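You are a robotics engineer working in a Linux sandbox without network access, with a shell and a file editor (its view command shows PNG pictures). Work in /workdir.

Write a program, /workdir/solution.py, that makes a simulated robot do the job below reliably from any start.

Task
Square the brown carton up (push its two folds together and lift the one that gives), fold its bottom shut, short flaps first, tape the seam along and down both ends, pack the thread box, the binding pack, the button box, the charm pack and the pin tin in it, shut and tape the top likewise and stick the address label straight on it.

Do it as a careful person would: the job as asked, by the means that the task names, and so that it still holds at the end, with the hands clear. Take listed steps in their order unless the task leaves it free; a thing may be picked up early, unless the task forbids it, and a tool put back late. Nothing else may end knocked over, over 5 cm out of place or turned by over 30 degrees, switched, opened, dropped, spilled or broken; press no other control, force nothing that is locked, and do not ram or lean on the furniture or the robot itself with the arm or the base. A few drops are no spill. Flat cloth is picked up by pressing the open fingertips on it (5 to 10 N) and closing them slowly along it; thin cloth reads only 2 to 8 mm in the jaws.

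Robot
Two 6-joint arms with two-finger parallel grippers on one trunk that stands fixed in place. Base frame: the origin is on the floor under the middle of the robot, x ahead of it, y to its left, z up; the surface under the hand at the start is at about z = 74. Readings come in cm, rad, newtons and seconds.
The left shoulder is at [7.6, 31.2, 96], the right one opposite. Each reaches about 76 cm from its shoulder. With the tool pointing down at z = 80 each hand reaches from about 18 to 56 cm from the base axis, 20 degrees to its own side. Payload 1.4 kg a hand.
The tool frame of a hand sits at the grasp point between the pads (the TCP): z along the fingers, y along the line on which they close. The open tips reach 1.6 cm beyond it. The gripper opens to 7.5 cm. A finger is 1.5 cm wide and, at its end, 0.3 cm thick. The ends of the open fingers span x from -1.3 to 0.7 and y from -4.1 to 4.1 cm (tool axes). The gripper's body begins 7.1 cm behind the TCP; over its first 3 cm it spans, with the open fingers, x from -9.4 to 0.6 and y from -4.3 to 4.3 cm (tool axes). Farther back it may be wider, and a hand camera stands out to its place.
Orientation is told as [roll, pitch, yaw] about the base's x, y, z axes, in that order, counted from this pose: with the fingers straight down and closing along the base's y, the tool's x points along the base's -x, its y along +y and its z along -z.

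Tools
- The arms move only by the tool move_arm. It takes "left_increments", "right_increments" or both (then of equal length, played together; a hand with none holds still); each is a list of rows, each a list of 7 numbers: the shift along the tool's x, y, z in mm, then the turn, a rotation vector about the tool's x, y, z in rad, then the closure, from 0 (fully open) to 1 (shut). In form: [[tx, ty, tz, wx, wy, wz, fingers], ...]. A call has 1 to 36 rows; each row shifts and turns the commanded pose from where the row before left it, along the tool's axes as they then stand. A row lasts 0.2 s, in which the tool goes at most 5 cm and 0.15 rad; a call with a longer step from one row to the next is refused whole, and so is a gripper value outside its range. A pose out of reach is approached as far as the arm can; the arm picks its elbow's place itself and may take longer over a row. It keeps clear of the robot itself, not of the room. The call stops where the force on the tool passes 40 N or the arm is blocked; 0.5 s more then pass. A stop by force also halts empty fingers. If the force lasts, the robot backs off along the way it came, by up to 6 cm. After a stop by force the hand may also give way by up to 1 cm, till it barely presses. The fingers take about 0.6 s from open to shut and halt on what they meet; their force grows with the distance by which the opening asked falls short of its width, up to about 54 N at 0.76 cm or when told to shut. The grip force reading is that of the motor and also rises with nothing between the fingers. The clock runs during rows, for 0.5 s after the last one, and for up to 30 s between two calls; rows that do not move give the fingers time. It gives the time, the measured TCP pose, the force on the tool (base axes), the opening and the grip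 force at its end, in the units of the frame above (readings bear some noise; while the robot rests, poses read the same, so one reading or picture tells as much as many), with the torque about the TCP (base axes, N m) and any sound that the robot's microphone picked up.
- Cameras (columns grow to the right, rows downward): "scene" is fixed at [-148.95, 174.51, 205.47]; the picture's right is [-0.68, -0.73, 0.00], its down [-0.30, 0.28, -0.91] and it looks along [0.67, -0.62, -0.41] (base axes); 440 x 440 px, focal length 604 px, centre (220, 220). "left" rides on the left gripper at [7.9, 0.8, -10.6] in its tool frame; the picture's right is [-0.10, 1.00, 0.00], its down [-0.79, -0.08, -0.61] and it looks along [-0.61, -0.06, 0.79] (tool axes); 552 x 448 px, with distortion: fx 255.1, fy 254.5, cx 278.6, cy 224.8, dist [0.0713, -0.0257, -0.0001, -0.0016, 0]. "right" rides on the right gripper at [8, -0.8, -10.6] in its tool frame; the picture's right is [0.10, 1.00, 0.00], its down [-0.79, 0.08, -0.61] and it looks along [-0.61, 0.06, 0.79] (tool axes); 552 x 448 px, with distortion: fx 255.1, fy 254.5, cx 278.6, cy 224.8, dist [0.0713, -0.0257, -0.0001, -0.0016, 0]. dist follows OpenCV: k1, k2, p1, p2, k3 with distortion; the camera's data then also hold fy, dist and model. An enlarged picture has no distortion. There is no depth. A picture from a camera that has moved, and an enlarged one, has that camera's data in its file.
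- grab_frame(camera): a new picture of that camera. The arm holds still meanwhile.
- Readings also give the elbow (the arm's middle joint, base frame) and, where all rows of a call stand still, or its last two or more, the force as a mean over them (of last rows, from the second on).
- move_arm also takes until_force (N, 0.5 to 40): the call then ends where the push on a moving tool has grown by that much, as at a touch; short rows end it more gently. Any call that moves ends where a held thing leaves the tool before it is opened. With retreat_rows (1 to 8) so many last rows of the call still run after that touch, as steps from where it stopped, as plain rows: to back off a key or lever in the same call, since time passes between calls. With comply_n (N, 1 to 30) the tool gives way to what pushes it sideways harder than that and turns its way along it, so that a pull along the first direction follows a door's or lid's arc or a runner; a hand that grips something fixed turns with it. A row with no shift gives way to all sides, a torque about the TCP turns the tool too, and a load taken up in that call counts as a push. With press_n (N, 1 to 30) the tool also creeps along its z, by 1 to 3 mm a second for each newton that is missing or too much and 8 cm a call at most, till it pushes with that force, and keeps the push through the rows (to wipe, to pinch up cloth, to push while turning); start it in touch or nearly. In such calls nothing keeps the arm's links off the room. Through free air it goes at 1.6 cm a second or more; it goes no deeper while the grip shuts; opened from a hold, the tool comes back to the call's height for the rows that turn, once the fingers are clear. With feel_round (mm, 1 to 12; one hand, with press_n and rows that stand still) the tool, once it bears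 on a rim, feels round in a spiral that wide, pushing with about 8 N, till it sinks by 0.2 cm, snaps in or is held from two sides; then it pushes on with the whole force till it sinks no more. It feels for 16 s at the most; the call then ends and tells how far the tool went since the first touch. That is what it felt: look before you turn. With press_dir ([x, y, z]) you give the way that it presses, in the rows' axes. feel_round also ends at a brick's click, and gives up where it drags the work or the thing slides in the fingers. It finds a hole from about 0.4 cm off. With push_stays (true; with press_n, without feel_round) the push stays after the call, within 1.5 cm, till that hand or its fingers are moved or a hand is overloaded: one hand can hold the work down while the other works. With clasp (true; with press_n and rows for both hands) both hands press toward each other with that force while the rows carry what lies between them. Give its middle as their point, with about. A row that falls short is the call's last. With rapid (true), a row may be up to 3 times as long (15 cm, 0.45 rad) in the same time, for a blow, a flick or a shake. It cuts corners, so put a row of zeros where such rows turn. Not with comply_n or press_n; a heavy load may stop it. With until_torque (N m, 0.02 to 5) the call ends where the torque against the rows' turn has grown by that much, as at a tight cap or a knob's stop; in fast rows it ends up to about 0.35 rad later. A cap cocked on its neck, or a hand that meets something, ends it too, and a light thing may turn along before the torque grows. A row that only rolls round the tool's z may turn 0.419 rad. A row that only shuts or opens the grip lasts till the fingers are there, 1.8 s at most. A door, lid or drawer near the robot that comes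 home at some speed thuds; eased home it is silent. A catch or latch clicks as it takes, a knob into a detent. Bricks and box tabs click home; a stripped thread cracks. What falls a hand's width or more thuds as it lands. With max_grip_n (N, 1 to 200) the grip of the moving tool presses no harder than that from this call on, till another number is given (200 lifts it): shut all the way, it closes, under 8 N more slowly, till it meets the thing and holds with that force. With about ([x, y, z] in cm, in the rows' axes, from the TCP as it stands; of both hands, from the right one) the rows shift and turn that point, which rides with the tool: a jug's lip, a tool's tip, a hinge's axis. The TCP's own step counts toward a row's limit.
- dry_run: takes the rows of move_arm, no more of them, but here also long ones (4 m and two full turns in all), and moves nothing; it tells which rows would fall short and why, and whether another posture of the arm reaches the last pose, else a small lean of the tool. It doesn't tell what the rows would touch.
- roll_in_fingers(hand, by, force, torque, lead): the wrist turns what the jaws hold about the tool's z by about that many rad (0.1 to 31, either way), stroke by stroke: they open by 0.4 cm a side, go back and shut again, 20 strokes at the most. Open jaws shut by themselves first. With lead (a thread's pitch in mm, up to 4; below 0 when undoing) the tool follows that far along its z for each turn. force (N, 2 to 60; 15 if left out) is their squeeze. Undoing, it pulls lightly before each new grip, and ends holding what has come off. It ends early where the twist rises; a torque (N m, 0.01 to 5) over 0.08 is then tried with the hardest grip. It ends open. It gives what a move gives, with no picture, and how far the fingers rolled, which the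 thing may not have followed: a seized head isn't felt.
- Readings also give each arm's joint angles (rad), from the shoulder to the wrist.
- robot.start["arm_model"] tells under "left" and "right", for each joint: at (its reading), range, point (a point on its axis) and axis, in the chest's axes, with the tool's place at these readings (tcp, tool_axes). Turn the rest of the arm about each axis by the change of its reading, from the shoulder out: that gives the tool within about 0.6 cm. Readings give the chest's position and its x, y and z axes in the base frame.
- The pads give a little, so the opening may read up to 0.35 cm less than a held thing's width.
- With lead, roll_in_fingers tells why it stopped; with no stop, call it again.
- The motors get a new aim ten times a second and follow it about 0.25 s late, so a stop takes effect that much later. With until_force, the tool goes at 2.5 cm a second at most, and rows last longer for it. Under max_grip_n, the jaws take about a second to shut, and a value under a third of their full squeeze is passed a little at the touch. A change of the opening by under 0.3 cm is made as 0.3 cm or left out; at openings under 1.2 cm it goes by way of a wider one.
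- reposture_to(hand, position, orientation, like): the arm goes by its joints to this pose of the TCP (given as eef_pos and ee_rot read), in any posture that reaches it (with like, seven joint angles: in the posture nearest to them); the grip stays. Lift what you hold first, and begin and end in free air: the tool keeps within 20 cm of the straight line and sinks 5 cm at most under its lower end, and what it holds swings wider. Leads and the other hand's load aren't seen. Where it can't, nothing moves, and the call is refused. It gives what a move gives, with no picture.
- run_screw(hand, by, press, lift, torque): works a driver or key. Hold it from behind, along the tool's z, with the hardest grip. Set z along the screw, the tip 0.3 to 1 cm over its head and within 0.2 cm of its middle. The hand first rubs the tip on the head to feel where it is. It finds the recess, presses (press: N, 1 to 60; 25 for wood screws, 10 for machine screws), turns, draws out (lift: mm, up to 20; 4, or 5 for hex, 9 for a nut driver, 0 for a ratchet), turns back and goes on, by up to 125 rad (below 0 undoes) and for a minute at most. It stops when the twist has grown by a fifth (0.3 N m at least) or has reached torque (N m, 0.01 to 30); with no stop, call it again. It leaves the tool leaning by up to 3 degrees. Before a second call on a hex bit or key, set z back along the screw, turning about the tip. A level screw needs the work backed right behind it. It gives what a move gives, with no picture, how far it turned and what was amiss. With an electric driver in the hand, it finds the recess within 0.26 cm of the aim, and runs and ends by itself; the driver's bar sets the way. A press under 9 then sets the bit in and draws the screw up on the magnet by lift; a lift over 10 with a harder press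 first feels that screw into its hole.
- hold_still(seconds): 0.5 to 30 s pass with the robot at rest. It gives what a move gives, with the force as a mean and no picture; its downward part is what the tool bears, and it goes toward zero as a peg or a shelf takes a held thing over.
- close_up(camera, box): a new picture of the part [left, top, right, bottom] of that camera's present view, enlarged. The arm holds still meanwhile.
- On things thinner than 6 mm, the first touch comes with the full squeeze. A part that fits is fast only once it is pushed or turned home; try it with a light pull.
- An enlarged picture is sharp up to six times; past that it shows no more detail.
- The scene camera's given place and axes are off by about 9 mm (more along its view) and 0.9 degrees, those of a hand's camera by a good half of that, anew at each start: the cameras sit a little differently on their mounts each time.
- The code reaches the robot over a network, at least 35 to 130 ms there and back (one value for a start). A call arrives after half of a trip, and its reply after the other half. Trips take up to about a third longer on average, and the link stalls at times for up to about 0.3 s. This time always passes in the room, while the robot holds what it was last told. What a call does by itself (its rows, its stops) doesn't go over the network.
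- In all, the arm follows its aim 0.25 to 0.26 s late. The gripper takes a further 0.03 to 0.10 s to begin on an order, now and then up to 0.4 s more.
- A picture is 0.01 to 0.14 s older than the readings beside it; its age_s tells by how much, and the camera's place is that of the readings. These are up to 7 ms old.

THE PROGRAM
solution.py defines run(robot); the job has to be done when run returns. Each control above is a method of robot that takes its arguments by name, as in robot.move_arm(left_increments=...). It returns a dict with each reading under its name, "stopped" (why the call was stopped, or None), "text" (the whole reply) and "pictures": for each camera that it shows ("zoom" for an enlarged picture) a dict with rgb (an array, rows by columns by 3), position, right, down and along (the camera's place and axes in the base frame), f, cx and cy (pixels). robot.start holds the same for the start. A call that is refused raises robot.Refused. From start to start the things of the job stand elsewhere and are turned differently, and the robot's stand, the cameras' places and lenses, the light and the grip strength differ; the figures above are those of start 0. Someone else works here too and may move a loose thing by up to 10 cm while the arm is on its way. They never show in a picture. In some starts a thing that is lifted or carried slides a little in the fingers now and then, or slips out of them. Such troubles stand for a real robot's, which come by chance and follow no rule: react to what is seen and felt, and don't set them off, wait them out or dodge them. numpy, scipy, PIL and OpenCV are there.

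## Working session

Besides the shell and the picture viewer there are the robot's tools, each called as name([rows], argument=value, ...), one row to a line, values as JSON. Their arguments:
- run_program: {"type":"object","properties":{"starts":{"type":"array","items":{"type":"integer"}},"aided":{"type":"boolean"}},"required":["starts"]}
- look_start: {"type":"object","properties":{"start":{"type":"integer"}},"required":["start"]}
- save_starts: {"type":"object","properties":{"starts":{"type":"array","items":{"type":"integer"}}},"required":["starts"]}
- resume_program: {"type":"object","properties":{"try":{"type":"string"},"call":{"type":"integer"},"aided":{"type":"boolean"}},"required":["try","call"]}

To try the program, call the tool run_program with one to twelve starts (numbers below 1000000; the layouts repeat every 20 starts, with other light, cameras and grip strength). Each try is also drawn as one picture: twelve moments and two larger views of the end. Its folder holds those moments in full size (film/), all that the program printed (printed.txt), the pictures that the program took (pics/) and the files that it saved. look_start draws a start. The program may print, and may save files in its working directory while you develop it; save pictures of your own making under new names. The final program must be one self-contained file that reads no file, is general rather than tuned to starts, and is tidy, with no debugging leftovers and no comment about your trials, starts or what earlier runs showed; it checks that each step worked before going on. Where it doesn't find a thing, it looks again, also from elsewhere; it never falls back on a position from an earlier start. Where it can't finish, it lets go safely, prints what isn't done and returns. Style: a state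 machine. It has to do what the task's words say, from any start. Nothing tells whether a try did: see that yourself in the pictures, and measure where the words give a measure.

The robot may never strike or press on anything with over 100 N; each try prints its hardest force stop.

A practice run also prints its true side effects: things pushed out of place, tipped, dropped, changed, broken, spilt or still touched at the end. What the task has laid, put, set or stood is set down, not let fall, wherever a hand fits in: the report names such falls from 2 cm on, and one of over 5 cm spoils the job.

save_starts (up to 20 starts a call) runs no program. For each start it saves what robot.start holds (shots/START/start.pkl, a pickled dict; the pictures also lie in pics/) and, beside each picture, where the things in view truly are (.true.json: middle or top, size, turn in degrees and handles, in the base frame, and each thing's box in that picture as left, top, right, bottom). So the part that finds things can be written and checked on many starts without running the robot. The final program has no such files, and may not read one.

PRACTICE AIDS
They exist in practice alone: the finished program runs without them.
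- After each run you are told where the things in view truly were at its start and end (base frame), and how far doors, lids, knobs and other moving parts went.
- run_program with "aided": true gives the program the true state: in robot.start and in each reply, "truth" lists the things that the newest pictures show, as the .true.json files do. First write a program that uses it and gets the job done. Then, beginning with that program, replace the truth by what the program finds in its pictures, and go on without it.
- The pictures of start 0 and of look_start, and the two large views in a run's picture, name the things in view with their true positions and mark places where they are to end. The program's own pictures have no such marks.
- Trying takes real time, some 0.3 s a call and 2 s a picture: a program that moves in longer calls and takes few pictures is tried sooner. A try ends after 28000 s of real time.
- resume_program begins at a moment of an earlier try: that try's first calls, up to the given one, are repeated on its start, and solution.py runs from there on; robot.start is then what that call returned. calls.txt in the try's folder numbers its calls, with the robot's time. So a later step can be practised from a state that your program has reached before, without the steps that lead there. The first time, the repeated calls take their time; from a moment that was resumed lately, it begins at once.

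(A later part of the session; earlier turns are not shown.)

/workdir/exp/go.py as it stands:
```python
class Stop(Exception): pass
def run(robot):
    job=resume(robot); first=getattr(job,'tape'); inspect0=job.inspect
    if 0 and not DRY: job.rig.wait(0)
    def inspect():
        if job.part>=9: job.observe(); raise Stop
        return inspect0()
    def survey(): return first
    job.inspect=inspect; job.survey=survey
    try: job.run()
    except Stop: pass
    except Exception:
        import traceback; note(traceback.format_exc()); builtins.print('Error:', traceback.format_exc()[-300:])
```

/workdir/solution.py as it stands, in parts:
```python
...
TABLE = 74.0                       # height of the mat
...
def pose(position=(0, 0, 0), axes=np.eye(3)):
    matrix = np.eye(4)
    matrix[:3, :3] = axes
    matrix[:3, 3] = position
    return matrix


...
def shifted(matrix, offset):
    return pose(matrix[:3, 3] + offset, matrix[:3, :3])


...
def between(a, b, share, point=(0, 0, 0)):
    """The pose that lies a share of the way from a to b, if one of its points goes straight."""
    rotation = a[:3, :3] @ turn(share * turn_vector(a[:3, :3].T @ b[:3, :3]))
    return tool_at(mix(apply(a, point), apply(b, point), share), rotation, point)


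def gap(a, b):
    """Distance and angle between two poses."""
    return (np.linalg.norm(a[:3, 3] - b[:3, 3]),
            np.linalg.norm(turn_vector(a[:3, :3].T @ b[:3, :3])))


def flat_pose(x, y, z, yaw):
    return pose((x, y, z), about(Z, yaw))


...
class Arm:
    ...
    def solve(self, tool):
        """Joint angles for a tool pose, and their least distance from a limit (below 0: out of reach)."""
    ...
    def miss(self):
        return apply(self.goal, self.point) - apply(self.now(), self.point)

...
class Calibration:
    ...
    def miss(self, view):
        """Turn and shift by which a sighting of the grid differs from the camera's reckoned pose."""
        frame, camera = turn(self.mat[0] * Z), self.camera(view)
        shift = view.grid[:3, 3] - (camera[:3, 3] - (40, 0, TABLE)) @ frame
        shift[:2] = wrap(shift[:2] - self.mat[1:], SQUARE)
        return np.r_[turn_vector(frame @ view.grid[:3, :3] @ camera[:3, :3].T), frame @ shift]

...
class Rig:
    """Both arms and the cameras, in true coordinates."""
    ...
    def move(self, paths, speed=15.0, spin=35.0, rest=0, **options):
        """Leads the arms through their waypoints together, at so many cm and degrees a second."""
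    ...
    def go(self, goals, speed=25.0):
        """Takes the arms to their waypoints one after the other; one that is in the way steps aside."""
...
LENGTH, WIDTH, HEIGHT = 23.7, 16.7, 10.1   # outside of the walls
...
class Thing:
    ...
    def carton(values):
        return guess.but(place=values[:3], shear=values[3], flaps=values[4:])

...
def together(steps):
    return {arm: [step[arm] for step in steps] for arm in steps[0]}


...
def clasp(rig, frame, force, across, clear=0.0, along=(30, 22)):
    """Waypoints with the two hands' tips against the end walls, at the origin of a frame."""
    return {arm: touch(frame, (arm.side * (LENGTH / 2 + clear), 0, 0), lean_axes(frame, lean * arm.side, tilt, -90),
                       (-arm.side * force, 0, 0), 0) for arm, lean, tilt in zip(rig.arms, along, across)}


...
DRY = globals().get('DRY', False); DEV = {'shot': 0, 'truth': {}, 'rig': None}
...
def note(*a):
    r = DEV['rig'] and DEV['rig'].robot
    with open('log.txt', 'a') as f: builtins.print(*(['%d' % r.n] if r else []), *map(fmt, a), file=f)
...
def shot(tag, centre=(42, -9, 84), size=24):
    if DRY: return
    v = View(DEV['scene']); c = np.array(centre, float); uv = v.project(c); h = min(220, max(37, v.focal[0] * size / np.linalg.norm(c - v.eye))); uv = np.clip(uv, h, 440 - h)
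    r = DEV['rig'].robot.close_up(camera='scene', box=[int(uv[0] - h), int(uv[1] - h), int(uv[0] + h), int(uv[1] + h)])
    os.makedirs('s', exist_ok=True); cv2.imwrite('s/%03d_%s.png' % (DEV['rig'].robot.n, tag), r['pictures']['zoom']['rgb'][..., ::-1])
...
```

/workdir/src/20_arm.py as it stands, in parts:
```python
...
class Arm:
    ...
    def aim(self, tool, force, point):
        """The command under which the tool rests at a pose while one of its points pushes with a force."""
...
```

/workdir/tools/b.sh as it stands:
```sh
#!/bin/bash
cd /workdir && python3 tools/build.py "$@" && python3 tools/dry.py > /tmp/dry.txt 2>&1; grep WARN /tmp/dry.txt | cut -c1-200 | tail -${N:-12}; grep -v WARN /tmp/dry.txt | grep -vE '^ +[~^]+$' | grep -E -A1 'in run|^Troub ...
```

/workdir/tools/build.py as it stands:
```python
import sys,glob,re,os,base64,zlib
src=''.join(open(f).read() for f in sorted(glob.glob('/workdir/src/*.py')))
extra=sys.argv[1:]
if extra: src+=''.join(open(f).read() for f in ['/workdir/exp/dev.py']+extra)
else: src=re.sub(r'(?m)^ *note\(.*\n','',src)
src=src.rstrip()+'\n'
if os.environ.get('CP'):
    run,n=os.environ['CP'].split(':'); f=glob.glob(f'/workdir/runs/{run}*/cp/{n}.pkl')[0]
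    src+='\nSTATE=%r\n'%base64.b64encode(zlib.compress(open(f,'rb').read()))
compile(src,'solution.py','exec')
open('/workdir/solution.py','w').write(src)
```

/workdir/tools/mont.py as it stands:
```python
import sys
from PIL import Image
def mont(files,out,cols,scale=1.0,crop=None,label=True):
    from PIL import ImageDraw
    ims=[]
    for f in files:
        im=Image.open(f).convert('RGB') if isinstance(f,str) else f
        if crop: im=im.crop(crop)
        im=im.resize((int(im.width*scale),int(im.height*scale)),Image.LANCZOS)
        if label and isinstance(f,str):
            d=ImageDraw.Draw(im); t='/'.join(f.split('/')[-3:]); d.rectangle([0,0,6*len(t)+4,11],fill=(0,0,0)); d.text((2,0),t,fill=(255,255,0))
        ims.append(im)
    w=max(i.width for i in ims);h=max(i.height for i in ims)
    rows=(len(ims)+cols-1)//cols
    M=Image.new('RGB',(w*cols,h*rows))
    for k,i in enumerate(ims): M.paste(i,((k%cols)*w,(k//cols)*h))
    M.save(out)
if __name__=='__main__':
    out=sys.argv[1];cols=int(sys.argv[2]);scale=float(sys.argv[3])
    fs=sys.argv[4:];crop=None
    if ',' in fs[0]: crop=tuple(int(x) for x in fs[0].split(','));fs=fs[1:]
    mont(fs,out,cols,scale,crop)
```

```bash
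cd /workdir && sed -n 84,94p runs/084_start66/log.txt | cut -c1-220; grep -n "arm was blocked" -B6 -A6 runs/073_start32/log.txt | cut -c1-220 | head -40; cat exp/dev.py | head -120; cat tools/go.sh
```

```text
237 roll (13.05 -0.05 40) (12.98 0.4 -0.73) (-1.21 -1.72 -2.35) 2.18 (40.06 -1) rip
239    ! heard: snap
239 cut 52
241 whole True
248 STATE 1 5 check_tape 1
254 carton stands (44.37 -8.65 149.9) sh 3 fl (90 90 90 90) un (0 0 0 0) q 0.87 | err (0.11 0.01 -0.69) sh 0 (-1 -4 -0 -0) res 0.07
254    tape 35 34 32 30 28 25 22 25 28 31 34 37 40 44 9 51 49 44
254 STATE 2 5 inspect 1
258 carton stands (44.37 -8.65 149.9) sh 3 fl (90 90 90 90) un (0 0 0 0) q 0.87 | err (0.1 0.01 -0.68) sh 0 (-1 -4 -0 -0) res 0.07
258 STATE 2 5 turn_over 1
264    STOPPED stopped in row 14 (left hand): the arm was blocked (hand on something outside); the commanded pose is now the measured one | left joints allow a turn about the tool's z of: [3.491, -0.698] / right joints a
167-403    inside thread(1.9 3.5 -3.1 4.9 3) moved (-0.14 -0.08 0)
168-403    patch thread box 16.62 0.00 -2.50
169-403 STATE 2 4 pack 1
170-406 NONE err None true (47 25 75.6) -90.00 tilt 0
171-406    find button box (37.36 26.08 89.51) 35 0.73 0.61 -0.76 NONE err None true (38 26 75.9) -90.00 tilt 0
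172-411 binding pack 4.35
173:414    STOPPED stopped in row 15 (left hand): the arm was blocked; the commanded pose is now the measured one | left joints allow a turn about the tool's z of: [0.873, -1.745] / stops so far: 1 / stopped in row 15 (l
174:414    ! stopped in row 15 (left hand): the arm was blocked; the commanded pose is now the measured one
175:414 PRINT Trouble in pack: an arm was stopped: stopped in row 15 (left hand): the arm was blocked; the commanded pose is now the measured one.
176-414 STATE 2 4 recover 1
177-429 carton stands (38.92 -11.43 140.7) sh 1 fl (0 0 0 -1) un (90 90 90 90) q 0.90 | err (0.09 0.09 -0.12) sh 1 (0 2 -0 0) res 0.07
178-429 STATE 2 4 inspect 1
179-433 carton stands (38.94 -11.48 140.6) sh 1 fl (-0 -0 2 -2) un (90 90 90 90) q 0.90 | err (0.11 0.04 -0.24) sh 0 (-0 1 1 -0) res 0.08
180-433 STATE 2 4 move_carton 1
181-433 shift left 3 (42.81 -3.87 90.37) (0.43 -0.38 -0.82)


# ======== dev helpers
import builtins, pickle, os, time
np.set_printoptions(precision=2, suppress=True, linewidth=220)
STATES = "recover park_gun inspect align square stand move_carton fold_short fold_long tape turn_over pack stick_label return_gun check_tape shove slide look_in check_label".split()
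DRY = globals().get('DRY', False); DEV = {'shot': 0, 'truth': {}, 'rig': None}
def fmt(a):
    if isinstance(a, (float, np.floating)): return '%.2f' % a
    if isinstance(a, (tuple, list, np.ndarray)) and len(a) and all(isinstance(x, (int, float, np.number)) for x in a): return '(' + ' '.join('%.4g' % round(float(x), 2) for x in a) + ')'
    return str(a)
def note(*a):
    r = DEV['rig'] and DEV['rig'].robot
    with open('log.txt', 'a') as f: builtins.print(*(['%d' % r.n] if r else []), *map(fmt, a), file=f)
def print(*a): note('PRINT', *a); builtins.print(*a)
class Spy:
    def __init__(s, robot): s._r = robot; s.start = robot.start; s.Refused = robot.Refused; s.n = 0; s.last = robot.start
    def __getattr__(s, name):
        f = getattr(s._r, name)
        def call(**k):
            s.n += 1; r = f(**k)
            if r.get('stopped'): note('   STOPPED', r['stopped'], '|', ' / '.join(l for l in r['text'].split('\n') if not l.startswith(('left_', 'right_', 'chest', 'time')))[:600])
            if r.get('truth') and r.get('pictures'): s.truth = {t['name']: t for t in r['truth']}; DEV['truth'].update(s.truth)
            if 'time_s' in r: s.last = r
            for line in r['text'].split('\n'):
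                if line != 'heard: rip' and any(w in line for w in ('sound', 'heard', 'short', 'stopped', 'left the', 'slid', 'reach')): note('   !', line[:250])
            return r
        return call
_rig_init = Rig.__init__
def rig_init(self, robot):
    _rig_init(self, Spy(robot)); DEV['rig'] = self; DEV['scene'] = robot.start['pictures']['scene']
    DEV['truth'].update({t['name']: t for t in robot.start.get('truth') or []})
Rig.__init__ = rig_init
_look = Rig.look
def look(self, arm):
    if DRY: return None
    self.robot.truth = {}; v = _look(self, arm); v.truth = self.robot.truth; v.call = self.robot.n; v.tool = arm.now(); return v
Rig.look = look
def keep(kind, views, **more):
    if DRY: return
    os.makedirs('k', exist_ok=True); out = []
    for v in views:
        d = {k: x for k, x in v.__dict__.items() if k not in ('arm', 'rgb') and not k.startswith('_') and k not in ('tones', 'clear')}; d['side'] = v.arm.side; d['png'] = cv2.imencode('.png', v.rgb)[1]; out.append(d)
    pickle.dump(dict(views=out, **more), open('k/%03d_%s.pkl' % (DEV['rig'].robot.n, kind), 'wb'))
def shot(tag, centre=(42, -9, 84), size=24):
    if DRY: return
    v = View(DEV['scene']); c = np.array(centre, float); uv = v.project(c); h = min(220, max(37, v.focal[0] * size / np.linalg.norm(c - v.eye))); uv = np.clip(uv, h, 440 - h)
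    r = DEV['rig'].robot.close_up(camera='scene', box=[int(uv[0] - h), int(uv[1] - h), int(uv[0] + h), int(uv[1] + h)])
    os.makedirs('s', exist_ok=True); cv2.imwrite('s/%03d_%s.png' % (DEV['rig'].robot.n, tag), r['pictures']['zoom']['rgb'][..., ::-1])
def seen(views):
    T = {}
    for v in views: T.update(getattr(v, 'truth', None) or {})
    return T
def true_carton(T, guess):
    """(Carton, residual) that fits the truth's plates, in the symmetry nearest to the guess"""
    P = {n[13:] or 'front wall': t for n, t in T.items() if n.startswith('brown carton') and 'inside' not in n}
    if len(P) < 3: return None, 99
    best = None; wall = next((t['now'] if 'back' not in n else 180 - t['now'] for n, t in P.items() if n.endswith('wall') and 'now' in t), 90 - abs(guess.shear))
    for names, sign in ((('left', 'right', 'front', 'back'), 1), (('right', 'left', 'back', 'front'), 1), (('right', 'left', 'front', 'back'), -1), (('left', 'right', 'back', 'front'), -1)):
        ends = ('bottom', 'top')[::sign]; fl = [[P.get('%s %s flap' % (n, e), {}).get('now', g) for n, g in zip(names, gs)] for e, gs in zip(ends, (guess.flaps, guess.under))]
        keys = ['%s wall' % n for n in names] + ['%s %s flap' % (n, e) for e in ends for n in names]; idx = [i for i, k in enumerate(keys) if k in P]; C = np.array([P[keys[i]]['centre'] for i in idx])
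        for lying in (guess.lying, not guess.lying):
            make = lambda p: Carton(p, lying, sign * (90 - wall), *fl)
            B = np.array([b[0][:3, 3] for b in make((0, 0, 0)).blocks()])[idx]; b, c = B - B.mean(0), C - C.mean(0)
            a = np.degrees(np.arctan2(np.sum(b[:, 0] * c[:, 1] - b[:, 1] * c[:, 0]), np.sum(b[:, :2] * c[:, :2]))); t = C.mean(0) - about(Z, a) @ B.mean(0)
            res = np.abs(B @ about(Z, a).T + (t[0], t[1], 0) - C).max(); a = guess.place[2] + wrap(a - guess.place[2])
            cost = res + abs(a - guess.place[2]) / 100 + np.abs(np.array(fl[1]) - guess.under).max() / 100
            if best is None or cost < best[0]: best = (cost, make((t[0], t[1], a)), res)
    return best[1], best[2]
def tell(c): return '%s %s sh %.0f fl %s un %s' % ('lying' if c.lying else 'stands', fmt(c.place), c.shear, fmt(c.flaps.round()), fmt(c.under.round()))
def true_flat(t, guess, turns=1, offset=0):
    a = t['yaw'] + offset
    if guess is not None: a = heading(guess) + wrap(a - heading(guess), 360 / turns)
    return flat_pose(*t['centre'], a)
_travel = Rig.travel
def travel_dev(self, arm, way, speed):
    t0 = time.process_time(); ok = _travel(self, arm, way, speed); dt = time.process_time() - t0
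    if not ok:
        def parts(tool):
            tool = arm.eased(tool, way.point); S = body(arm, tool, arm.opening)
            if S is None: return 'unreachable'
            o = self.other(arm); B = body(o, o.eased(o.goal, o.point), o.opening)
            D = {k: round(float(distance_to_blocks(S, b)), 1) for k, b in {**self.things, 'room': FURNITURE}.items()}
            return {k: d for k, d in D.items() if d < 3}, B is not None and round(float(distance_between(S, B)), 1)
        note('   no way', arm.name, '%.1fs' % dt, 'from', parts(arm.goal), 'to', parts(way.tool))
    return ok
Rig.travel = travel_dev
def checkpoint(job):
    rig = job.rig; st = dict(arms=[{**a.__dict__, 'holding': a.holding and a.holding.name} for a in rig.arms], things={k: [tuple(b) for b in v] for k, v in rig.things.items()}, mat=rig.calibration.mat, scene=DEV['scene'] | {'rgb': np.zeros((440, 440, 3), np.uint8)}, n=rig.robot.n, truth=DEV['truth'], off=DEV.get('off'),
        job={k: (v.__dict__ if isinstance(v, Carton) else [GOODS.index(g) for g in v] if k == 'goods' else v) for k, v in job.__dict__.items() if k not in ('rig', 'surveyed', 'inspect', 'survey')})
    os.makedirs('cp', exist_ok=True); data = pickle.dumps(st); assert b'__main__' not in data; open('cp/%d.pkl' % rig.robot.n, 'wb').write(data)
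def resume(robot):
    import base64, zlib
    st = pickle.loads(zlib.decompress(base64.b64decode(STATE))); rig = Rig.__new__(Rig); rig.robot = Spy(robot); rig.robot.n = st['n']; DEV.update(truth=st['truth'], off=st['off'], rig=rig, scene=st['scene'])
    rig.left, rig.right = rig.arms = Arm.__new__(Arm), Arm.__new__(Arm)
    for a, d in zip(rig.arms, st['arms']): a.__dict__.update(d); a.holding = {t.name: t for t in (GUN, LABEL, *GOODS)}.get(a.holding); a.gripped = d.get('gripped', a.grip)
    rig.calibration = Calibration(rig.arms); rig.calibration.mat = st['mat']; rig.calibration.settled = True; rig.things = {k: [Block(*b) for b in v] for k, v in st['things'].items()}; rig.random = np.random.default_rng(0)
    if DRY: robot.cmd = {a.name: a.command for a in rig.arms}; robot.op = {a.name: a.opening for a in rig.arms}
    job = Job.__new__(Job); job.stowed = False; job.strips = []; job.patch_before = 0; job.__dict__.update(st['job']); job.rig = rig; DEV['job'] = job; job.goods = [GOODS[i] for i in job.goods]
    for k, v in st['job'].items():
        if isinstance(v, dict) and 'lying' in v: c = Carton.__new__(Carton); c.__dict__.update(v); setattr(job, k, c)
    return job
def wrap_state(name):
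    f = getattr(Job, name)
    def state(self):
        if name != 'survey': checkpoint(self)
        return f(self)
    state.__name__ = name; setattr(Job, name, state)
for _n in STATES: wrap_state(_n)
_settle = Calibration.settle
def settle(self, views):
    keep('survey', views, arms=[a.__dict__ for a in self.arms], mat=self.mat); ok = _settle(self, views)
    note('settle', ok, ''.join('-' if v.grid is None else 'x' if np.abs(self.miss(v) / self.NOISE).max() > 4 else 'o' for v in views)); return ok
Calibration.settle = settle
_run = run
def run(robot):
    try: _run(robot)
    except Exception:
        import traceback; note(traceback.format_exc()); builtins.print('Error:', traceback.format_exc()[-300:])
#!/bin/bash
# go.sh RUN:CALL STATE UNTIL_PART [wait [extra file]] -> solution.py that resumes the machine
cd /workdir; cat > exp/go.py <<END
class Stop(Exception): pass
def run(robot):
    job=resume(robot); first=getattr(job,'$2'); inspect0=job.inspect
    if ${4:-0} and not DRY: job.rig.wait(${4:-0})
    def inspect():
        if job.part>=$3: job.observe(); raise Stop
        return inspect0()
    def survey(): return first
    job.inspect=inspect; job.survey=survey
    try: job.run()
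    except Stop: pass
    except Exception:
        import traceback; note(traceback.format_exc()); builtins.print('Error:', traceback.format_exc()[-300:])
END
CP=$1 tools/b.sh exp/truth.py $5 exp/go.py
```

```bash
cd /workdir && cat > exp/x_lay.py <<'E'
_move=Rig.move
def move_dbg(self,paths,**k):
    try: return _move(self,paths,**k)
    finally:
        if not DRY and len(paths)==2 and self.robot.n<275:
            r=self.robot.last
            note('   mv',*[x for a in self.arms for x in (a.name[0],a.miss(),r[a.name+'_wrist_force'],np.round(a.angles,2))])
            shot('m',(42,-9,88),26)
Rig.move=move_dbg
E
tools/go.sh 084_start66:258 turn_over 3 0 exp/x_lay.py 2>&1 | tail -5; sed -i 's/if job.part>=3: job.observe(); raise Stop/job.observe(); raise Stop/' solution.py; grep -n "raise Stop" solution.py
```

```text
WARN [('take_good', 1817), ('insist', 739)] {'left order board': 0.4}
WARN [('take_good', 1817), ('insist', 739)] {'left order board': 0.3}
WARN [('take_good', 1817), ('insist', 739)] {'left order board': 0.4}
WARN [('take_good', 1817), ('insist', 739)] {'left order board': 0.3, 'left pin tin': 0.4}
dry ok, t=334
2583:        job.observe(); raise Stop
```

resume_program(try="084_start66", call=258, aided=true)

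```text
start 66: the program ran to its end; ended at 496 s after 20 calls; force stops 0; side effects: none; picture: runs/085_start66/film.png
truly, at the start (base frame, cm): brown carton middle [40.9, -4.7, 74.2], turned -93.0 degrees; thread box middle [56.0, 25.0, 76.1], turned -90.0 degrees; brown carton inside top [36.4, -4.5, 82.3], turned -93.0 degrees; binding pack middle [47.0, 25.0, 75.6], turned -90.0 degrees; button box middle [38.0, 26.0, 75.9], turned -90.0 degrees; charm pack middle [53.0, 14.3, 75.8], turned -90.0 degrees; pin tin middle [41.0, 14.5, 75.7], turned -90.0 degrees; address label middle [59.5, -32.8, 81.5], turned -83.0 degrees; red tape gun middle [44.9, -47.0, 76.9], turned 0.0 degrees; brown carton right bottom flap middle [31.1, -23.7, 74.5], turned to -0.0 degrees (shut 90.0, open 0.0); brown carton right wall middle [39.9, -24.2, 74.5], turned to 2.0 degrees (shut 90.0, open 0.0); brown carton back bottom flap middle [30.9, -20.2, 75.1], turned to 0.0 degrees (shut 90.0, open 0.0); brown carton back wall middle [40.0, -20.7, 75.1], turned to 178.0 degrees (shut 90.0, open 0.0); brown carton right top flap middle [48.6, -24.6, 74.5], turned to -0.0 degrees (shut 90.0, open 0.0); brown carton back top flap middle [49.2, -21.1, 75.1], turned to 0.0 degrees (shut 90.0, open 0.0); order board middle [47.0, 20.5, 74.3], turned -90.0 degrees
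truly, at the end (base frame, cm): brown carton middle [41.5, -7.9, 90.5], turned -90.0 degrees; thread box middle [56.0, 25.0, 76.1], turned -90.0 degrees; charm pack middle [53.0, 14.3, 75.8], turned -90.0 degrees; address label middle [59.5, -32.8, 81.5], turned -83.0 degrees; brown carton front top flap middle [32.4, -7.9, 90.5], turned to 0.5 degrees (shut 90.0, open 0.0); brown carton left top flap middle [32.8, 3.4, 82.3], turned to 0.0 degrees (shut 90.0, open 0.0); brown carton right top flap middle [32.8, -19.9, 82.4], turned to -0.0 degrees (shut 90.0, open 0.0); brown carton left wall middle [41.5, 3.4, 82.3], turned to 87.6 degrees (shut 90.0, open 0.0); brown carton right wall middle [41.5, -19.9, 82.3], turned to 87.6 degrees (shut 90.0, open 0.0); brown carton left bottom flap middle [46.2, -0.6, 82.5], turned to 90.0 degrees (shut 90.0, open 0.0); brown carton right bottom flap middle [46.0, -15.9, 82.2], turned to 92.5 degrees (shut 90.0, open 0.0); brown carton front bottom flap middle [46.6, -7.9, 86.5], turned to 90.2 degrees (shut 90.0, open 0.0); brown carton back bottom flap middle [46.6, -8.6, 78.2], turned to 90.3 degrees (shut 90.0, open 0.0); brown carton back top flap middle [32.4, -8.6, 74.2], turned to 1.1 degrees (shut 90.0, open 0.0); brown carton back wall middle [41.5, -8.6, 74.2], turned to 92.4 degrees (shut 90.0, open 0.0); order board middle [47.0, 20.5, 74.3], turned -90.0 degrees
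truly, parts that move: brown carton right bottom flap turns from 90 (shut) to 0 (open) degrees: -0 at the start, -0 to 156.6 on the way, 92.5 at the end; brown carton right wall turns from 90 (shut) to 0 (open) degrees: 2 at the start, 2 to 135 on the way, 87.6 at the end; brown carton back bottom flap turns from 90 (shut) to 0 (open) degrees: 0 at the start, -2.4 to 90.4 on the way, 90.3 at the end; brown carton back wall turns from 90 (shut) to 0 (open) degrees: 178 at the start, 45 to 178 on the way, 92.4 at the end; brown carton right top flap turns from 90 (shut) to 0 (open) degrees: -0 at the start, -0 to -0 on the way, -0 at the end; brown carton back top flap turns from 90 (shut) to 0 (open) degrees: 0 at the start, 0 to 2.4 on the way, 1.1 at the end; brown carton left wall turns from 90 (shut) to 0 (open) degrees: 2 at the start, 2 to 94.9 on the way, 87.6 at the end; brown carton left bottom flap turns from 90 (shut) to 0 (open) degrees: 0 at the start, 0 to 152.4 on the way, 90 at the end
```

```bash
cd /workdir && cat runs/085_start66/log.txt | cut -c1-260; ls runs/085_start66/s; python3 tools/mont.py v/a.png 3 0.8 runs/085_start66/s/*.png
```

```text
258 STATE 2 5 survey 1
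258 STATE 2 5 turn_over 2
263    mv l (-0.29 -0.11 -0.25) (-6.1 4.4 -0.7) (1.18 0.44 1.69 0.72 2.28 2) r (0.13 0.02 0.16) (9 -3.3 -1.5) (0.01 0.97 0.87 1.34 0.74 -1.14)
265    mv l (-0.07 0.09 0.09) (-3.7 4.5 0.5) (0.9 -0.01 2.04 0.42 1.87 1.24) r (0.09 -0.01 0.36) (5.2 -6.9 -0.6) (0.01 0.39 1.53 0.98 0.96 -0.49)
267    mv l (-0.22 0.05 -0.04) (-0.8 7.4 -0.7) (0.45 0.49 1.42 1.09 1.02 0.54) r (0.02 -0.17 -0.02) (-2 -6.5 -1.1) (0.07 0.49 1.4 1.44 1.14 0.12)
269    mv l (0.08 -0 -0.2) (-1.9 7.1 0) (0.4 0.74 1.29 0.98 1.02 0.48) r (0.3 -0.31 -0.53) (-3 -4.7 1.4) (0.06 0.74 1.25 1.32 1.15 0.12)
271    mv l (0.07 0.02 0.16) (4.5 -1.9 -0.9) (0.36 0.65 1.44 0.88 1.06 0.43) r (0.06 -0.05 0.09) (1.6 0 -0.5) (0 0.67 1.38 1.2 1.17 0.05)
272 STATE 2 5 inspect 2
278 carton lying (40.68 -8.6 89.9) sh -2 fl (0 0 0 0) un (90 90 90 90) q 0.90 | err (0.02 -0.05 -0.09) sh 0 (0 0 0 -0) res 0.05
264_m.png
266_m.png
268_m.png
270_m.png
272_m.png
```

View /workdir/v/a.png

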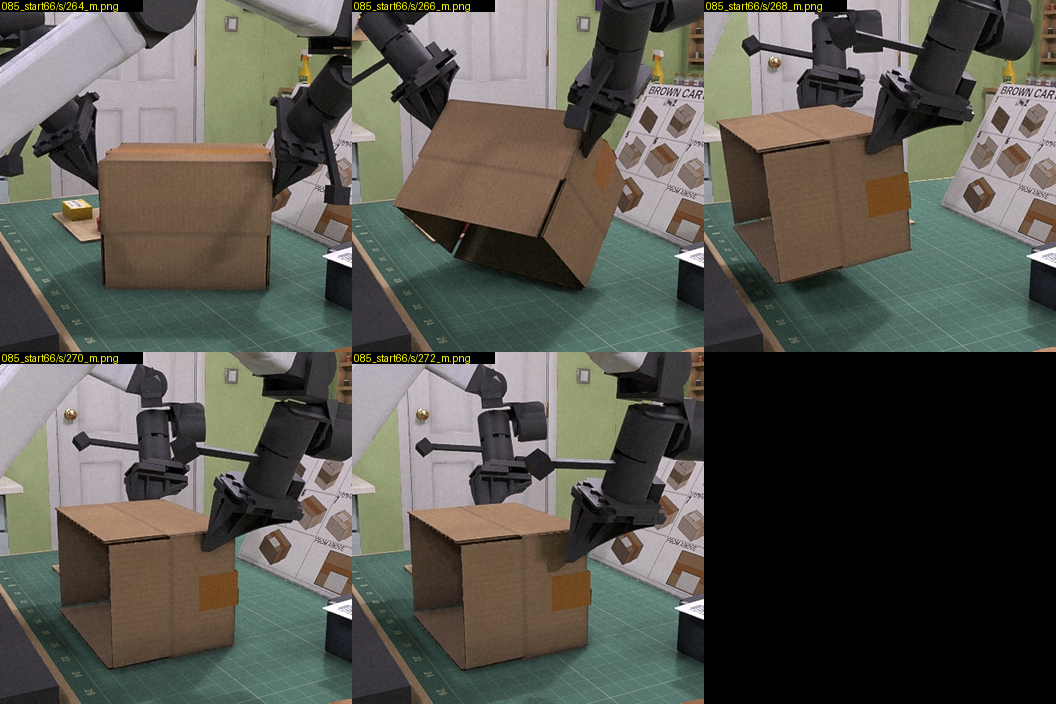

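```bash
cd /workdir && cat > exp/x_lay.py <<'E'
_move=Rig.move
def move_dbg(self,paths,**k):
    bad=True
    try: r=_move(self,paths,**k); bad=False; return r
    finally:
        if not DRY and len(paths)==2 and self.robot.n<275:
            r=self.robot.last
            note('   mv',r['time_s'],*[x for a in self.arms for x in (a.name[0],a.miss(),r[a.name+'_wrist_force'],np.round(a.angles,2),gap(a.command,a.read))])
            if bad: shot('m',(42,-9,88),26)
Rig.move=move_dbg
E
tools/go.sh 084_start66:258 turn_over 3 0 exp/x_lay.py 2>&1 | tail -1; sed -i 's/if job.part>=3: job.observe(); raise Stop/raise Stop/' solution.py
```

```text
dry ok, t=334
```

resume_program(try="084_start66", call=258, aided=true)

```text
start 66: the program ran to its end; ended at 485 s after 9 calls; force stops 0; side effects: none; picture: runs/086_start66/film.png
truly, at the start (base frame, cm): brown carton middle [40.9, -4.7, 74.2], turned -93.0 degrees; thread box middle [56.0, 25.0, 76.1], turned -90.0 degrees; brown carton inside top [36.4, -4.5, 82.3], turned -93.0 degrees; binding pack middle [47.0, 25.0, 75.6], turned -90.0 degrees; button box middle [38.0, 26.0, 75.9], turned -90.0 degrees; charm pack middle [53.0, 14.3, 75.8], turned -90.0 degrees; pin tin middle [41.0, 14.5, 75.7], turned -90.0 degrees; address label middle [59.5, -32.8, 81.5], turned -83.0 degrees; red tape gun middle [44.9, -47.0, 76.9], turned 0.0 degrees; brown carton right bottom flap middle [31.1, -23.7, 74.5], turned to -0.0 degrees (shut 90.0, open 0.0); brown carton right wall middle [39.9, -24.2, 74.5], turned to 2.0 degrees (shut 90.0, open 0.0); brown carton back bottom flap middle [30.9, -20.2, 75.1], turned to 0.0 degrees (shut 90.0, open 0.0); brown carton back wall middle [40.0,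 -20.7, 75.1], turned to 178.0 degrees (shut 90.0, open 0.0); brown carton right top flap middle [48.6, -24.6, 74.5], turned to -0.0 degrees (shut 90.0, open 0.0); brown carton back top flap middle [49.2, -21.1, 75.1], turned to 0.0 degrees (shut 90.0, open 0.0); order board middle [47.0, 20.5, 74.3], turned -90.0 degrees
truly, at the end (base frame, cm): brown carton middle [41.5, -7.9, 90.5], turned -90.0 degrees; charm pack middle [53.0, 14.3, 75.8], turned -90.0 degrees; address label middle [59.5, -32.8, 81.5], turned -83.0 degrees; brown carton right wall middle [41.5, -20.0, 82.3], turned to 87.6 degrees (shut 90.0, open 0.0); brown carton left wall middle [41.5, 3.4, 82.3], turned to 87.6 degrees (shut 90.0, open 0.0); brown carton left bottom flap middle [46.2, -0.7, 82.5], turned to 90.0 degrees (shut 90.0, open 0.0); brown carton left top flap middle [32.8, 3.4, 82.3], turned to 0.0 degrees (shut 90.0, open 0.0); brown carton right top flap middle [32.7, -19.9, 82.4], turned to -0.0 degrees (shut 90.0, open 0.0); brown carton front bottom flap middle [46.6, -8.0, 86.5], turned to 90.2 degrees (shut 90.0, open 0.0); brown carton front top flap middle [32.4, -7.9, 90.5], turned to 0.5 degrees (shut 90.0, open 0.0); brown carton back bottom flap middle [46.5, -8.6, 78.2], turned to 90.3 degrees (shut 90.0, open 0.0); order board middle [47.0, 20.5, 74.3], turned -90.0 degrees; brown carton back wall middle [41.5, -8.6, 74.2], turned to 92.4 degrees (shut 90.0, open 0.0); brown carton back top flap middle [32.4, -8.6, 74.3], turned to 1.1 degrees (shut 90.0, open 0.0); label feeder middle [62.0, -32.5, 77.7], turned -83.0 degrees; red tape gun middle [39.0, -54.5, 76.9], turned 40.0 degrees
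truly, parts that move: brown carton right bottom flap turns from 90 (shut) to 0 (open) degrees: -0 at the start, -0 to 94 on the way, 92.5 at the end; brown carton right wall turns from 90 (shut) to 0 (open) degrees: 2 at the start, 2 to 87.6 on the way, 87.6 at the end; brown carton back bottom flap turns from 90 (shut) to 0 (open) degrees: 0 at the start, 0 to 90.4 on the way, 90.3 at the end; brown carton back wall turns from 90 (shut) to 0 (open) degrees: 178 at the start, 92.4 to 178 on the way, 92.4 at the end; brown carton right top flap turns from 90 (shut) to 0 (open) degrees: -0 at the start, -0 to -0 on the way, -0 at the end; brown carton back top flap turns from 90 (shut) to 0 (open) degrees: 0 at the start, 0 to 1.1 on the way, 1.1 at the end; brown carton left bottom flap turns from 90 (shut) to 0 (open) degrees: 91.4 at the start, 90 to 91.4 on the way, 90 at the end; brown carton front bottom flap turns from 90 (shut) to 0 (open) degrees: 90.3 at the start, 90.2 to 90.3 on the way, 90.2 at the end
```

```bash
cd /workdir && cat runs/086_start66/log.txt | cut -c1-260; ls runs/086_start66/s
```

```text
258 STATE 2 5 survey 1
258 STATE 2 5 turn_over 2
263    mv 471.90 l (-0.24 -0.1 -0.26) (-6.3 5.7 -0.5) (1.18 0.45 1.68 0.73 2.28 2) (4.98 0.21) r (0.21 0.07 0.35) (0 -2.2 -1.4) (0.01 0.97 0.88 1.33 0.74 -1.14) (4.83 0.21)
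264    mv 475.20 l (-0.03 -0.02 0.06) (-3.7 4.7 0) (0.9 -0 2.03 0.43 1.87 1.24) (6.04 0.23) r (0.1 -0.09 0.3) (4.9 -6.1 0) (0.01 0.39 1.53 0.98 0.95 -0.49) (4.57 0.17)
265    mv 479.50 l (-0.3 0.11 -0.03) (-0.2 7.1 -1) (0.45 0.49 1.42 1.08 1.01 0.54) (3.14 0.12) r (0 -0.13 -0.05) (-1.3 -7.1 -0.7) (0.07 0.49 1.4 1.45 1.15 0.12) (3.16 0.13)
266    mv 483.30 l (0 0.05 -0.36) (3.3 3.8 -0.8) (0.4 0.73 1.28 0.98 1.02 0.48) (2.74 0.1) r (0.35 -0.28 -0.53) (-2.7 -6.1 1.5) (0.07 0.74 1.25 1.32 1.15 0.12) (2.59 0.1)
267    mv 485.50 l (0.08 -0.01 0.13) (-0.3 0 -0.2) (0.36 0.65 1.44 0.88 1.06 0.43) (0.15 0.02) r (0.03 -0.06 0.08) (2.9 0.4 -0.4) (0 0.67 1.38 1.2 1.17 0.05) (0.1 0.01)
267 STATE 2 5 inspect 2ls: cannot access 'runs/086_start66/s': No such file or directory
```

```bash
cd /workdir && cat > exp/x_lay.py <<'E'
def lay_over(rig, carton):
    radius, foot, force = WIDTH / 2 + 5, 13.9, 8.0
    start = carton.frame @ pose((0, 5, 0.8))
    end = flat_pose(41.5, -8.5, TABLE + radius, 90)
    def rolled(degrees):
        cos, sin = np.cos(np.radians(degrees)), np.sin(np.radians(degrees))
        return end @ pose((0, radius * sin + foot * (1 - cos), radius * (cos - 1) + foot * sin + 0.2))
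    high = rolled(22)
    high[2, 3] = TABLE + 20.5
    midway = between(start, high, 0.5)
    midway[2, 3] = TABLE + 20.3
    def lead(steps, **options):
        try: rig.move(together([clasp(rig, *step) for step in steps]), **options)
        finally:
            if not DRY:
                r=rig.robot.last
                note('   mv',steps[-1][1],*[x for a in rig.arms for x in (a.name[0],a.miss(),r[a.name+'_wrist_force'],gap(a.command,a.read), np.round(a.solve(a.seat@a.command)[0]-a.angles,3))])
    rig.go(clasp(rig, start, 0, (30, 42), 2.5))
    lead([(start, 0, (30, 42)), (start, force, (30, 42))], speed=5)
    lead([(shifted(start, 3 * Z), force, (30, 42)), (midway, 7, (25, 30))], speed=7, spin=20, rest=2)
    for f in np.arange(7.5,12.1,0.4): lead([(midway, f, (25, 30))], rest=4)
    raise Stop
E
tools/go.sh 084_start66:258 turn_over 3 0 exp/x_lay.py 2>&1 | tail -1; sed -i 's/if job.part>=3: job.observe(); raise Stop/raise Stop/' solution.py
```

```text
dry ok, t=36
```

resume_program(try="084_start66", call=258, aided=true)

```text
start 66: the program ran to its end; ended at 499 s after 23 calls; force stops 0; side effects: none; picture: runs/087_start66/film.png
truly, at the start (base frame, cm): brown carton middle [40.9, -4.7, 74.2], turned -93.0 degrees; thread box middle [56.0, 25.0, 76.1], turned -90.0 degrees; brown carton inside top [36.4, -4.5, 82.3], turned -93.0 degrees; binding pack middle [47.0, 25.0, 75.6], turned -90.0 degrees; button box middle [38.0, 26.0, 75.9], turned -90.0 degrees; charm pack middle [53.0, 14.3, 75.8], turned -90.0 degrees; pin tin middle [41.0, 14.5, 75.7], turned -90.0 degrees; address label middle [59.5, -32.8, 81.5], turned -83.0 degrees; red tape gun middle [44.9, -47.0, 76.9], turned 0.0 degrees; brown carton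 right bottom flap middle [31.1, -23.7, 74.5], turned to -0.0 degrees (shut 90.0, open 0.0); brown carton right wall middle [39.9, -24.2, 74.5], turned to 2.0 degrees (shut 90.0, open 0.0); brown carton back bottom flap middle [30.9, -20.2, 75.1], turned to 0.0 degrees (shut 90.0, open 0.0); brown carton back wall middle [40.0, -20.7, 75.1], turned to 178.0 degrees (shut 90.0, open 0.0); brown carton right top flap middle [48.6, -24.6, 74.5], turned to -0.0 degrees (shut 90.0, open 0.0); brown carton back top flap middle [49.2, -21.1, 75.1], turned to 0.0 degrees (shut 90.0, open 0.0); order board middle [47.0, 20.5, 74.3], turned -90.0 degrees
truly, at the end (base frame, cm): brown carton middle [47.2, -4.0, 90.5], turned -42.0 degrees; thread box middle [56.0, 25.0, 76.1], turned -90.0 degrees; brown carton inside top [50.2, -0.7, 82.4], turned -42.0 degrees; button box middle [38.0, 26.0, 75.9], turned -90.0 degrees; charm pack middle [53.0, 14.3, 75.8], turned -90.0 degrees; address label middle [59.5, -32.8, 81.5], turned -83.0 degrees; brown carton front top flap middle [41.1, -10.7, 90.5], turned to 0.6 degrees (shut 90.0, open 0.0); brown carton left wall middle [38.8, 3.7, 82.3], turned to 87.6 degrees (shut 90.0, open 0.0); brown carton left top flap middle [32.9, -2.8, 82.3], turned to 0.2 degrees (shut 90.0, open 0.0); brown carton left bottom flap middle [45.0, 4.4, 82.5], turned to 90.0 degrees (shut 90.0, open 0.0); brown carton front bottom flap middle [50.6, -0.2, 86.5], turned to 90.2 degrees (shut 90.0, open 0.0); brown carton right top flap middle [50.2, -18.5, 82.4], turned to -0.0 degrees (shut 90.0, open 0.0); brown carton back bottom flap middle [51.1, -0.7, 78.2], turned to 90.3 degrees (shut 90.0, open 0.0); brown carton right wall middle [56.1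, -12.1, 82.3], turned to 87.6 degrees (shut 90.0, open 0.0); brown carton back top flap middle [41.6, -11.2, 74.2], turned to 1.0 degrees (shut 90.0, open 0.0); brown carton right bottom flap middle [56.2, -6.0, 82.2], turned to 91.9 degrees (shut 90.0, open 0.0)
truly, parts that move: brown carton right bottom flap turns from 90 (shut) to 0 (open) degrees: -0 at the start, -0 to 94 on the way, 91.9 at the end; brown carton right wall turns from 90 (shut) to 0 (open) degrees: 2 at the start, 2 to 87.6 on the way, 87.6 at the end; brown carton back bottom flap turns from 90 (shut) to 0 (open) degrees: 0 at the start, 0 to 90.4 on the way, 90.3 at the end; brown carton back wall turns from 90 (shut) to 0 (open) degrees: 178 at the start, 92.4 to 178 on the way, 92.4 at the end; brown carton right top flap turns from 90 (shut) to 0 (open) degrees: -0 at the start, -0 to -0 on the way, -0 at the end; brown carton back top flap turns from 90 (shut) to 0 (open) degrees: 0 at the start, 0 to 1.1 on the way, 1 at the end; brown carton left bottom flap turns from 90 (shut) to 0 (open) degrees: 91.4 at the start, 90 to 91.4 on the way, 90 at the end; brown carton front bottom flap turns from 90 (shut) to 0 (open) degrees: 90.3 at the start, 90.2 to 90.3 on the way, 90.2 at the end
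Trouble in turn_over: an arm was stopped: stopped in row 5 (left hand): the arm was blocked (hand on something outside); the commanded pose is now the measured one.
```

```bash
cd /workdir && cat runs/087_start66/log.txt | cut -c1-260
```

```text
258 STATE 2 5 survey 1
258 STATE 2 5 turn_over 2
263    mv 8.00 l (-0.26 -0.17 -0.25) (-6.9 7.1 -0.4) (5.01 0.22) (-0.01 -0 -0.02 -0.16 0.07 0.03) r (0.22 -0.01 0.28) (0.9 -2.5 -2.6) (4.77 0.21) (0.03 0.01 0.01 0.17 -0.07 0.02)
264    mv 7 l (-0.07 -0.01 0.17) (-3.3 3.7 0.4) (5.34 0.2) (0.01 -0.01 -0.03 -0.16 -0.02 0.02) r (0.17 -0.04 0.32) (4.6 -6.1 -0.5) (4 0.15) (0.04 -0.01 0.01 0.09 -0.1 0.03)
265    mv 7.50 l (-0.11 -0.13 0.16) (-3.6 7 -1) (5.78 0.21) (0.01 -0.01 -0.03 -0.17 -0.03 0.02) r (0.24 -0.11 0.2) (3.8 -6.6 -0.7) (4.16 0.16) (0.04 -0.01 0.01 0.09 -0.1 0.03)
266    mv 7.90 l (-0.13 -0.16 0.12) (-2.9 6.2 -0.4) (6.06 0.23) (0.01 -0.01 -0.03 -0.18 -0.03 0.03) r (0.25 -0.12 0.19) (4.9 -6.8 -1) (4.37 0.17) (0.04 -0 0.01 0.09 -0.11 0.03)
267    mv 8.30 l (-0.12 -0.17 0.18) (-4.5 6.2 -0.8) (6.42 0.24) (0.01 -0.01 -0.03 -0.19 -0.03 0.03) r (0.26 -0.14 0.19) (4.8 -8 0) (4.57 0.18) (0.04 -0 0.01 0.1 -0.12 0.03)
268    mv 8.70 l (-0.12 -0.19 0.18) (-3.4 6.5 -0.2) (6.74 0.25) (0.01 -0.01 -0.03 -0.2 -0.03 0.03) r (0.33 -0.13 0.15) (2.5 -7.2 -1.1) (4.75 0.18) (0.04 -0 0.01 0.09 -0.12 0.04)
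269    STOPPED stopped in row 5 (left hand): the arm was blocked (hand on something outside); the commanded pose is now the measured one | left joints allow a turn about the tool's z of: [3.491, -0.698] / right joints allow a turn about the tool's z of: [2.618
269    ! stopped in row 5 (left hand): the arm was blocked (hand on something outside); the commanded pose is now the measured one
269    mv 9.10 l (-0.1 0.17 -0.15) (-0.5 -0.4 0.2) (0 0) (0 -0 0 -0 -0 0) r (0.12 -0.1 -0.01) (0.7 -0.7 -0.5) (0 0) (0 -0 0 -0 0 -0)
269 PRINT Trouble in turn_over: an arm was stopped: stopped in row 5 (left hand): the arm was blocked (hand on something outside); the commanded pose is now the measured one.
269 STATE 2 5 recover 1
281 carton stands (42.82 -6.03 137.5) sh -7 fl (90 90 90 90) un (0 0 0 0) q 0.57 | err (-3.8 -1.51 -0.14) sh -4 (90 90 89 89) res 0.07
281 carton stands (42.59 -6.23 135.9) sh -9 fl (90 90 90 90) un (0 0 0 0) q 0.53 | err (-4.03 -1.71 -1.72) sh -6 (90 90 89 89) res 0.07
281 carton lying (46.7 -4.51 137.5) sh -3 fl (0 0 0 -0) un (90 90 90 90) q 0.89 | err (0.08 0.01 -0.14) sh -0 (-0 0 -1 -1) res 0.07
281 carton stands (43.71 -8.27 137.1) sh 1 fl (-9 21 105 11) un (90 90 90 90) q 0.51 | err (-2.91 -3.76 -0.53) sh 4 (-9 21 104 10) res 0.07
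281 STATE 2 5 inspect 2
```

```bash
cd /workdir && cat >> exp/dev.py <<'E'
_rig_move = Rig.move
def move_lead(self, paths, *a, **k):
    import sys
    r = _rig_move(self, paths, *a, **k)
    for arm in paths:
        d, t = gap(arm.command, arm.aim(arm.goal, np.zeros(3), arm.point) if DRY else arm.read)
        if d > 5.0 or t > 0.19:
            f = sys._getframe(1); names = []
            while f and len(names) < 3: names.append(f.f_code.co_name); f = f.f_back
            note('   LEAD', arm.name, '%.1f %.3f' % (d, t), arm.push, *names)
    return r
Rig.move = move_lead
E
rm -f log.txt; tools/b.sh exp/truth.py 2>&1 | tail -1; cat tools/b.sh; ls -t . /tmp/dry* 2>/dev/null | head -8
```

```text
dry ok, t=1148
#!/bin/bash
cd /workdir && python3 tools/build.py "$@" && python3 tools/dry.py > /tmp/dry.txt 2>&1; grep WARN /tmp/dry.txt | cut -c1-200 | tail -${N:-12}; grep -v WARN /tmp/dry.txt | grep -vE '^ +[~^]+$' | grep -E -A1 'in run|^Trouble|Error|dry ok' | cut -c1-220 | tail -5
/tmp/dry.txt

/tmp/dry:
log.txt
cp
probe.pkl

.:
```

```bash
cd /workdir && grep LEAD /tmp/dry/log.txt | cut -c1-160 | tail -50
```

```text
138    LEAD right 9.5 0.382 (-1.11 0.67 -9) move roll lay
139    LEAD right 10.7 0.422 (-1.11 0.67 -9) move roll lay
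140    LEAD right 11.3 0.423 (-1.11 0.67 -9) move roll lay
141    LEAD right 10.5 0.372 (-1.11 0.67 -9) move roll lay
142    LEAD right 8.9 0.303 (-1.11 0.67 -9) move roll lay
145    LEAD left 9.1 0.268 (0 0 -13) move steady near_half
151    LEAD right 3.9 0.219 (5.14 -3.09 -1.5) move roll lay
152    LEAD right 4.0 0.220 (5.14 -3.09 -1.5) move roll lay
153    LEAD right 4.0 0.225 (5.14 -3.09 -1.5) move cut tape
154    LEAD right 4.0 0.226 (5.14 -3.09 -1.5) move cut tape
155    LEAD right 3.9 0.225 (5.14 -3.09 -1.5) move cut tape
156    LEAD right 3.9 0.224 (5.14 -3.09 -1.5) move cut tape
157    LEAD right 3.8 0.223 (5.14 -3.09 -1.5) move cut tape
158    LEAD right 3.8 0.224 (5.14 -3.09 -1.5) move cut tape
178    LEAD left 5.5 0.230 (6.86 -4.12 0) move lead lay_over
178    LEAD right 5.1 0.230 (-6.86 4.12 0) move lead lay_over
179    LEAD left 6.2 0.230 (3.94 -6.96 0) move lead lay_over
179    LEAD right 4.7 0.194 (-3.94 6.96 0) move lead lay_over
330    LEAD left 6.2 0.210 (-3.05 1.83 -5.09) move insist fold_short_flaps
331    LEAD left 7.2 0.253 (-4.74 2.85 -4.01) move insist fold_short_flaps
332    LEAD left 7.2 0.253 (-4.74 2.85 -4.01) move insist fold_short_flaps
376    LEAD left 12.5 0.405 (0 0 -20) move shut_flaps tape
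378    LEAD right 6.6 0.436 (-6 3.61 0.7) move far_half tape
379    LEAD right 6.3 0.426 (-6 3.61 1.5) move roll lay
380    LEAD right 6.3 0.424 (-6 3.61 1.5) move roll lay
381    LEAD right 6.2 0.422 (-6 3.61 1.5) move roll lay
385    LEAD right 8.0 0.240 (0 0 -11) move roll lay
386    LEAD right 8.3 0.265 (0 0 -11) move roll lay
387    LEAD right 9.0 0.312 (0 0 -11) move roll lay
391    LEAD left 7.8 0.223 (0 0 -13) move steady near_half
392    LEAD right 9.6 0.382 (-1.11 0.67 -9) move roll lay
393    LEAD right 10.7 0.421 (-1.11 0.67 -9) move roll lay
394    LEAD right 11.2 0.420 (-1.11 0.67 -9) move roll lay
395    LEAD right 10.2 0.367 (-1.11 0.67 -9) move roll lay
396    LEAD right 8.5 0.296 (-1.11 0.67 -9) move roll lay
399    LEAD left 9.3 0.267 (0 0 -13) move steady near_half
405    LEAD right 4.1 0.222 (5.14 -3.09 -1.5) move roll lay
406    LEAD right 4.1 0.222 (5.14 -3.09 -1.5) move roll lay
407    LEAD right 4.1 0.227 (5.14 -3.09 -1.5) move cut tape
408    LEAD right 4.0 0.227 (5.14 -3.09 -1.5) move cut tape
409    LEAD right 4.0 0.226 (5.14 -3.09 -1.5) move cut tape
410    LEAD right 3.9 0.224 (5.14 -3.09 -1.5) move cut tape
411    LEAD right 3.8 0.223 (5.14 -3.09 -1.5) move cut tape
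412    LEAD right 3.8 0.223 (5.14 -3.09 -1.5) move cut tape
433    LEAD left 6.7 0.240 (-3.14 1.77 -9) move insist drag
434    LEAD left 6.6 0.238 (-3.16 1.72 -9) move insist drag
435    LEAD left 6.5 0.236 (-3.2 1.65 -9) move insist drag
436    LEAD left 6.5 0.235 (-3.23 1.59 -9) move insist drag
437    LEAD left 6.4 0.234 (-3.24 1.56 -9) move insist drag
458    LEAD left 7.9 0.237 (0 0 -10) move lay_label stick_label
```

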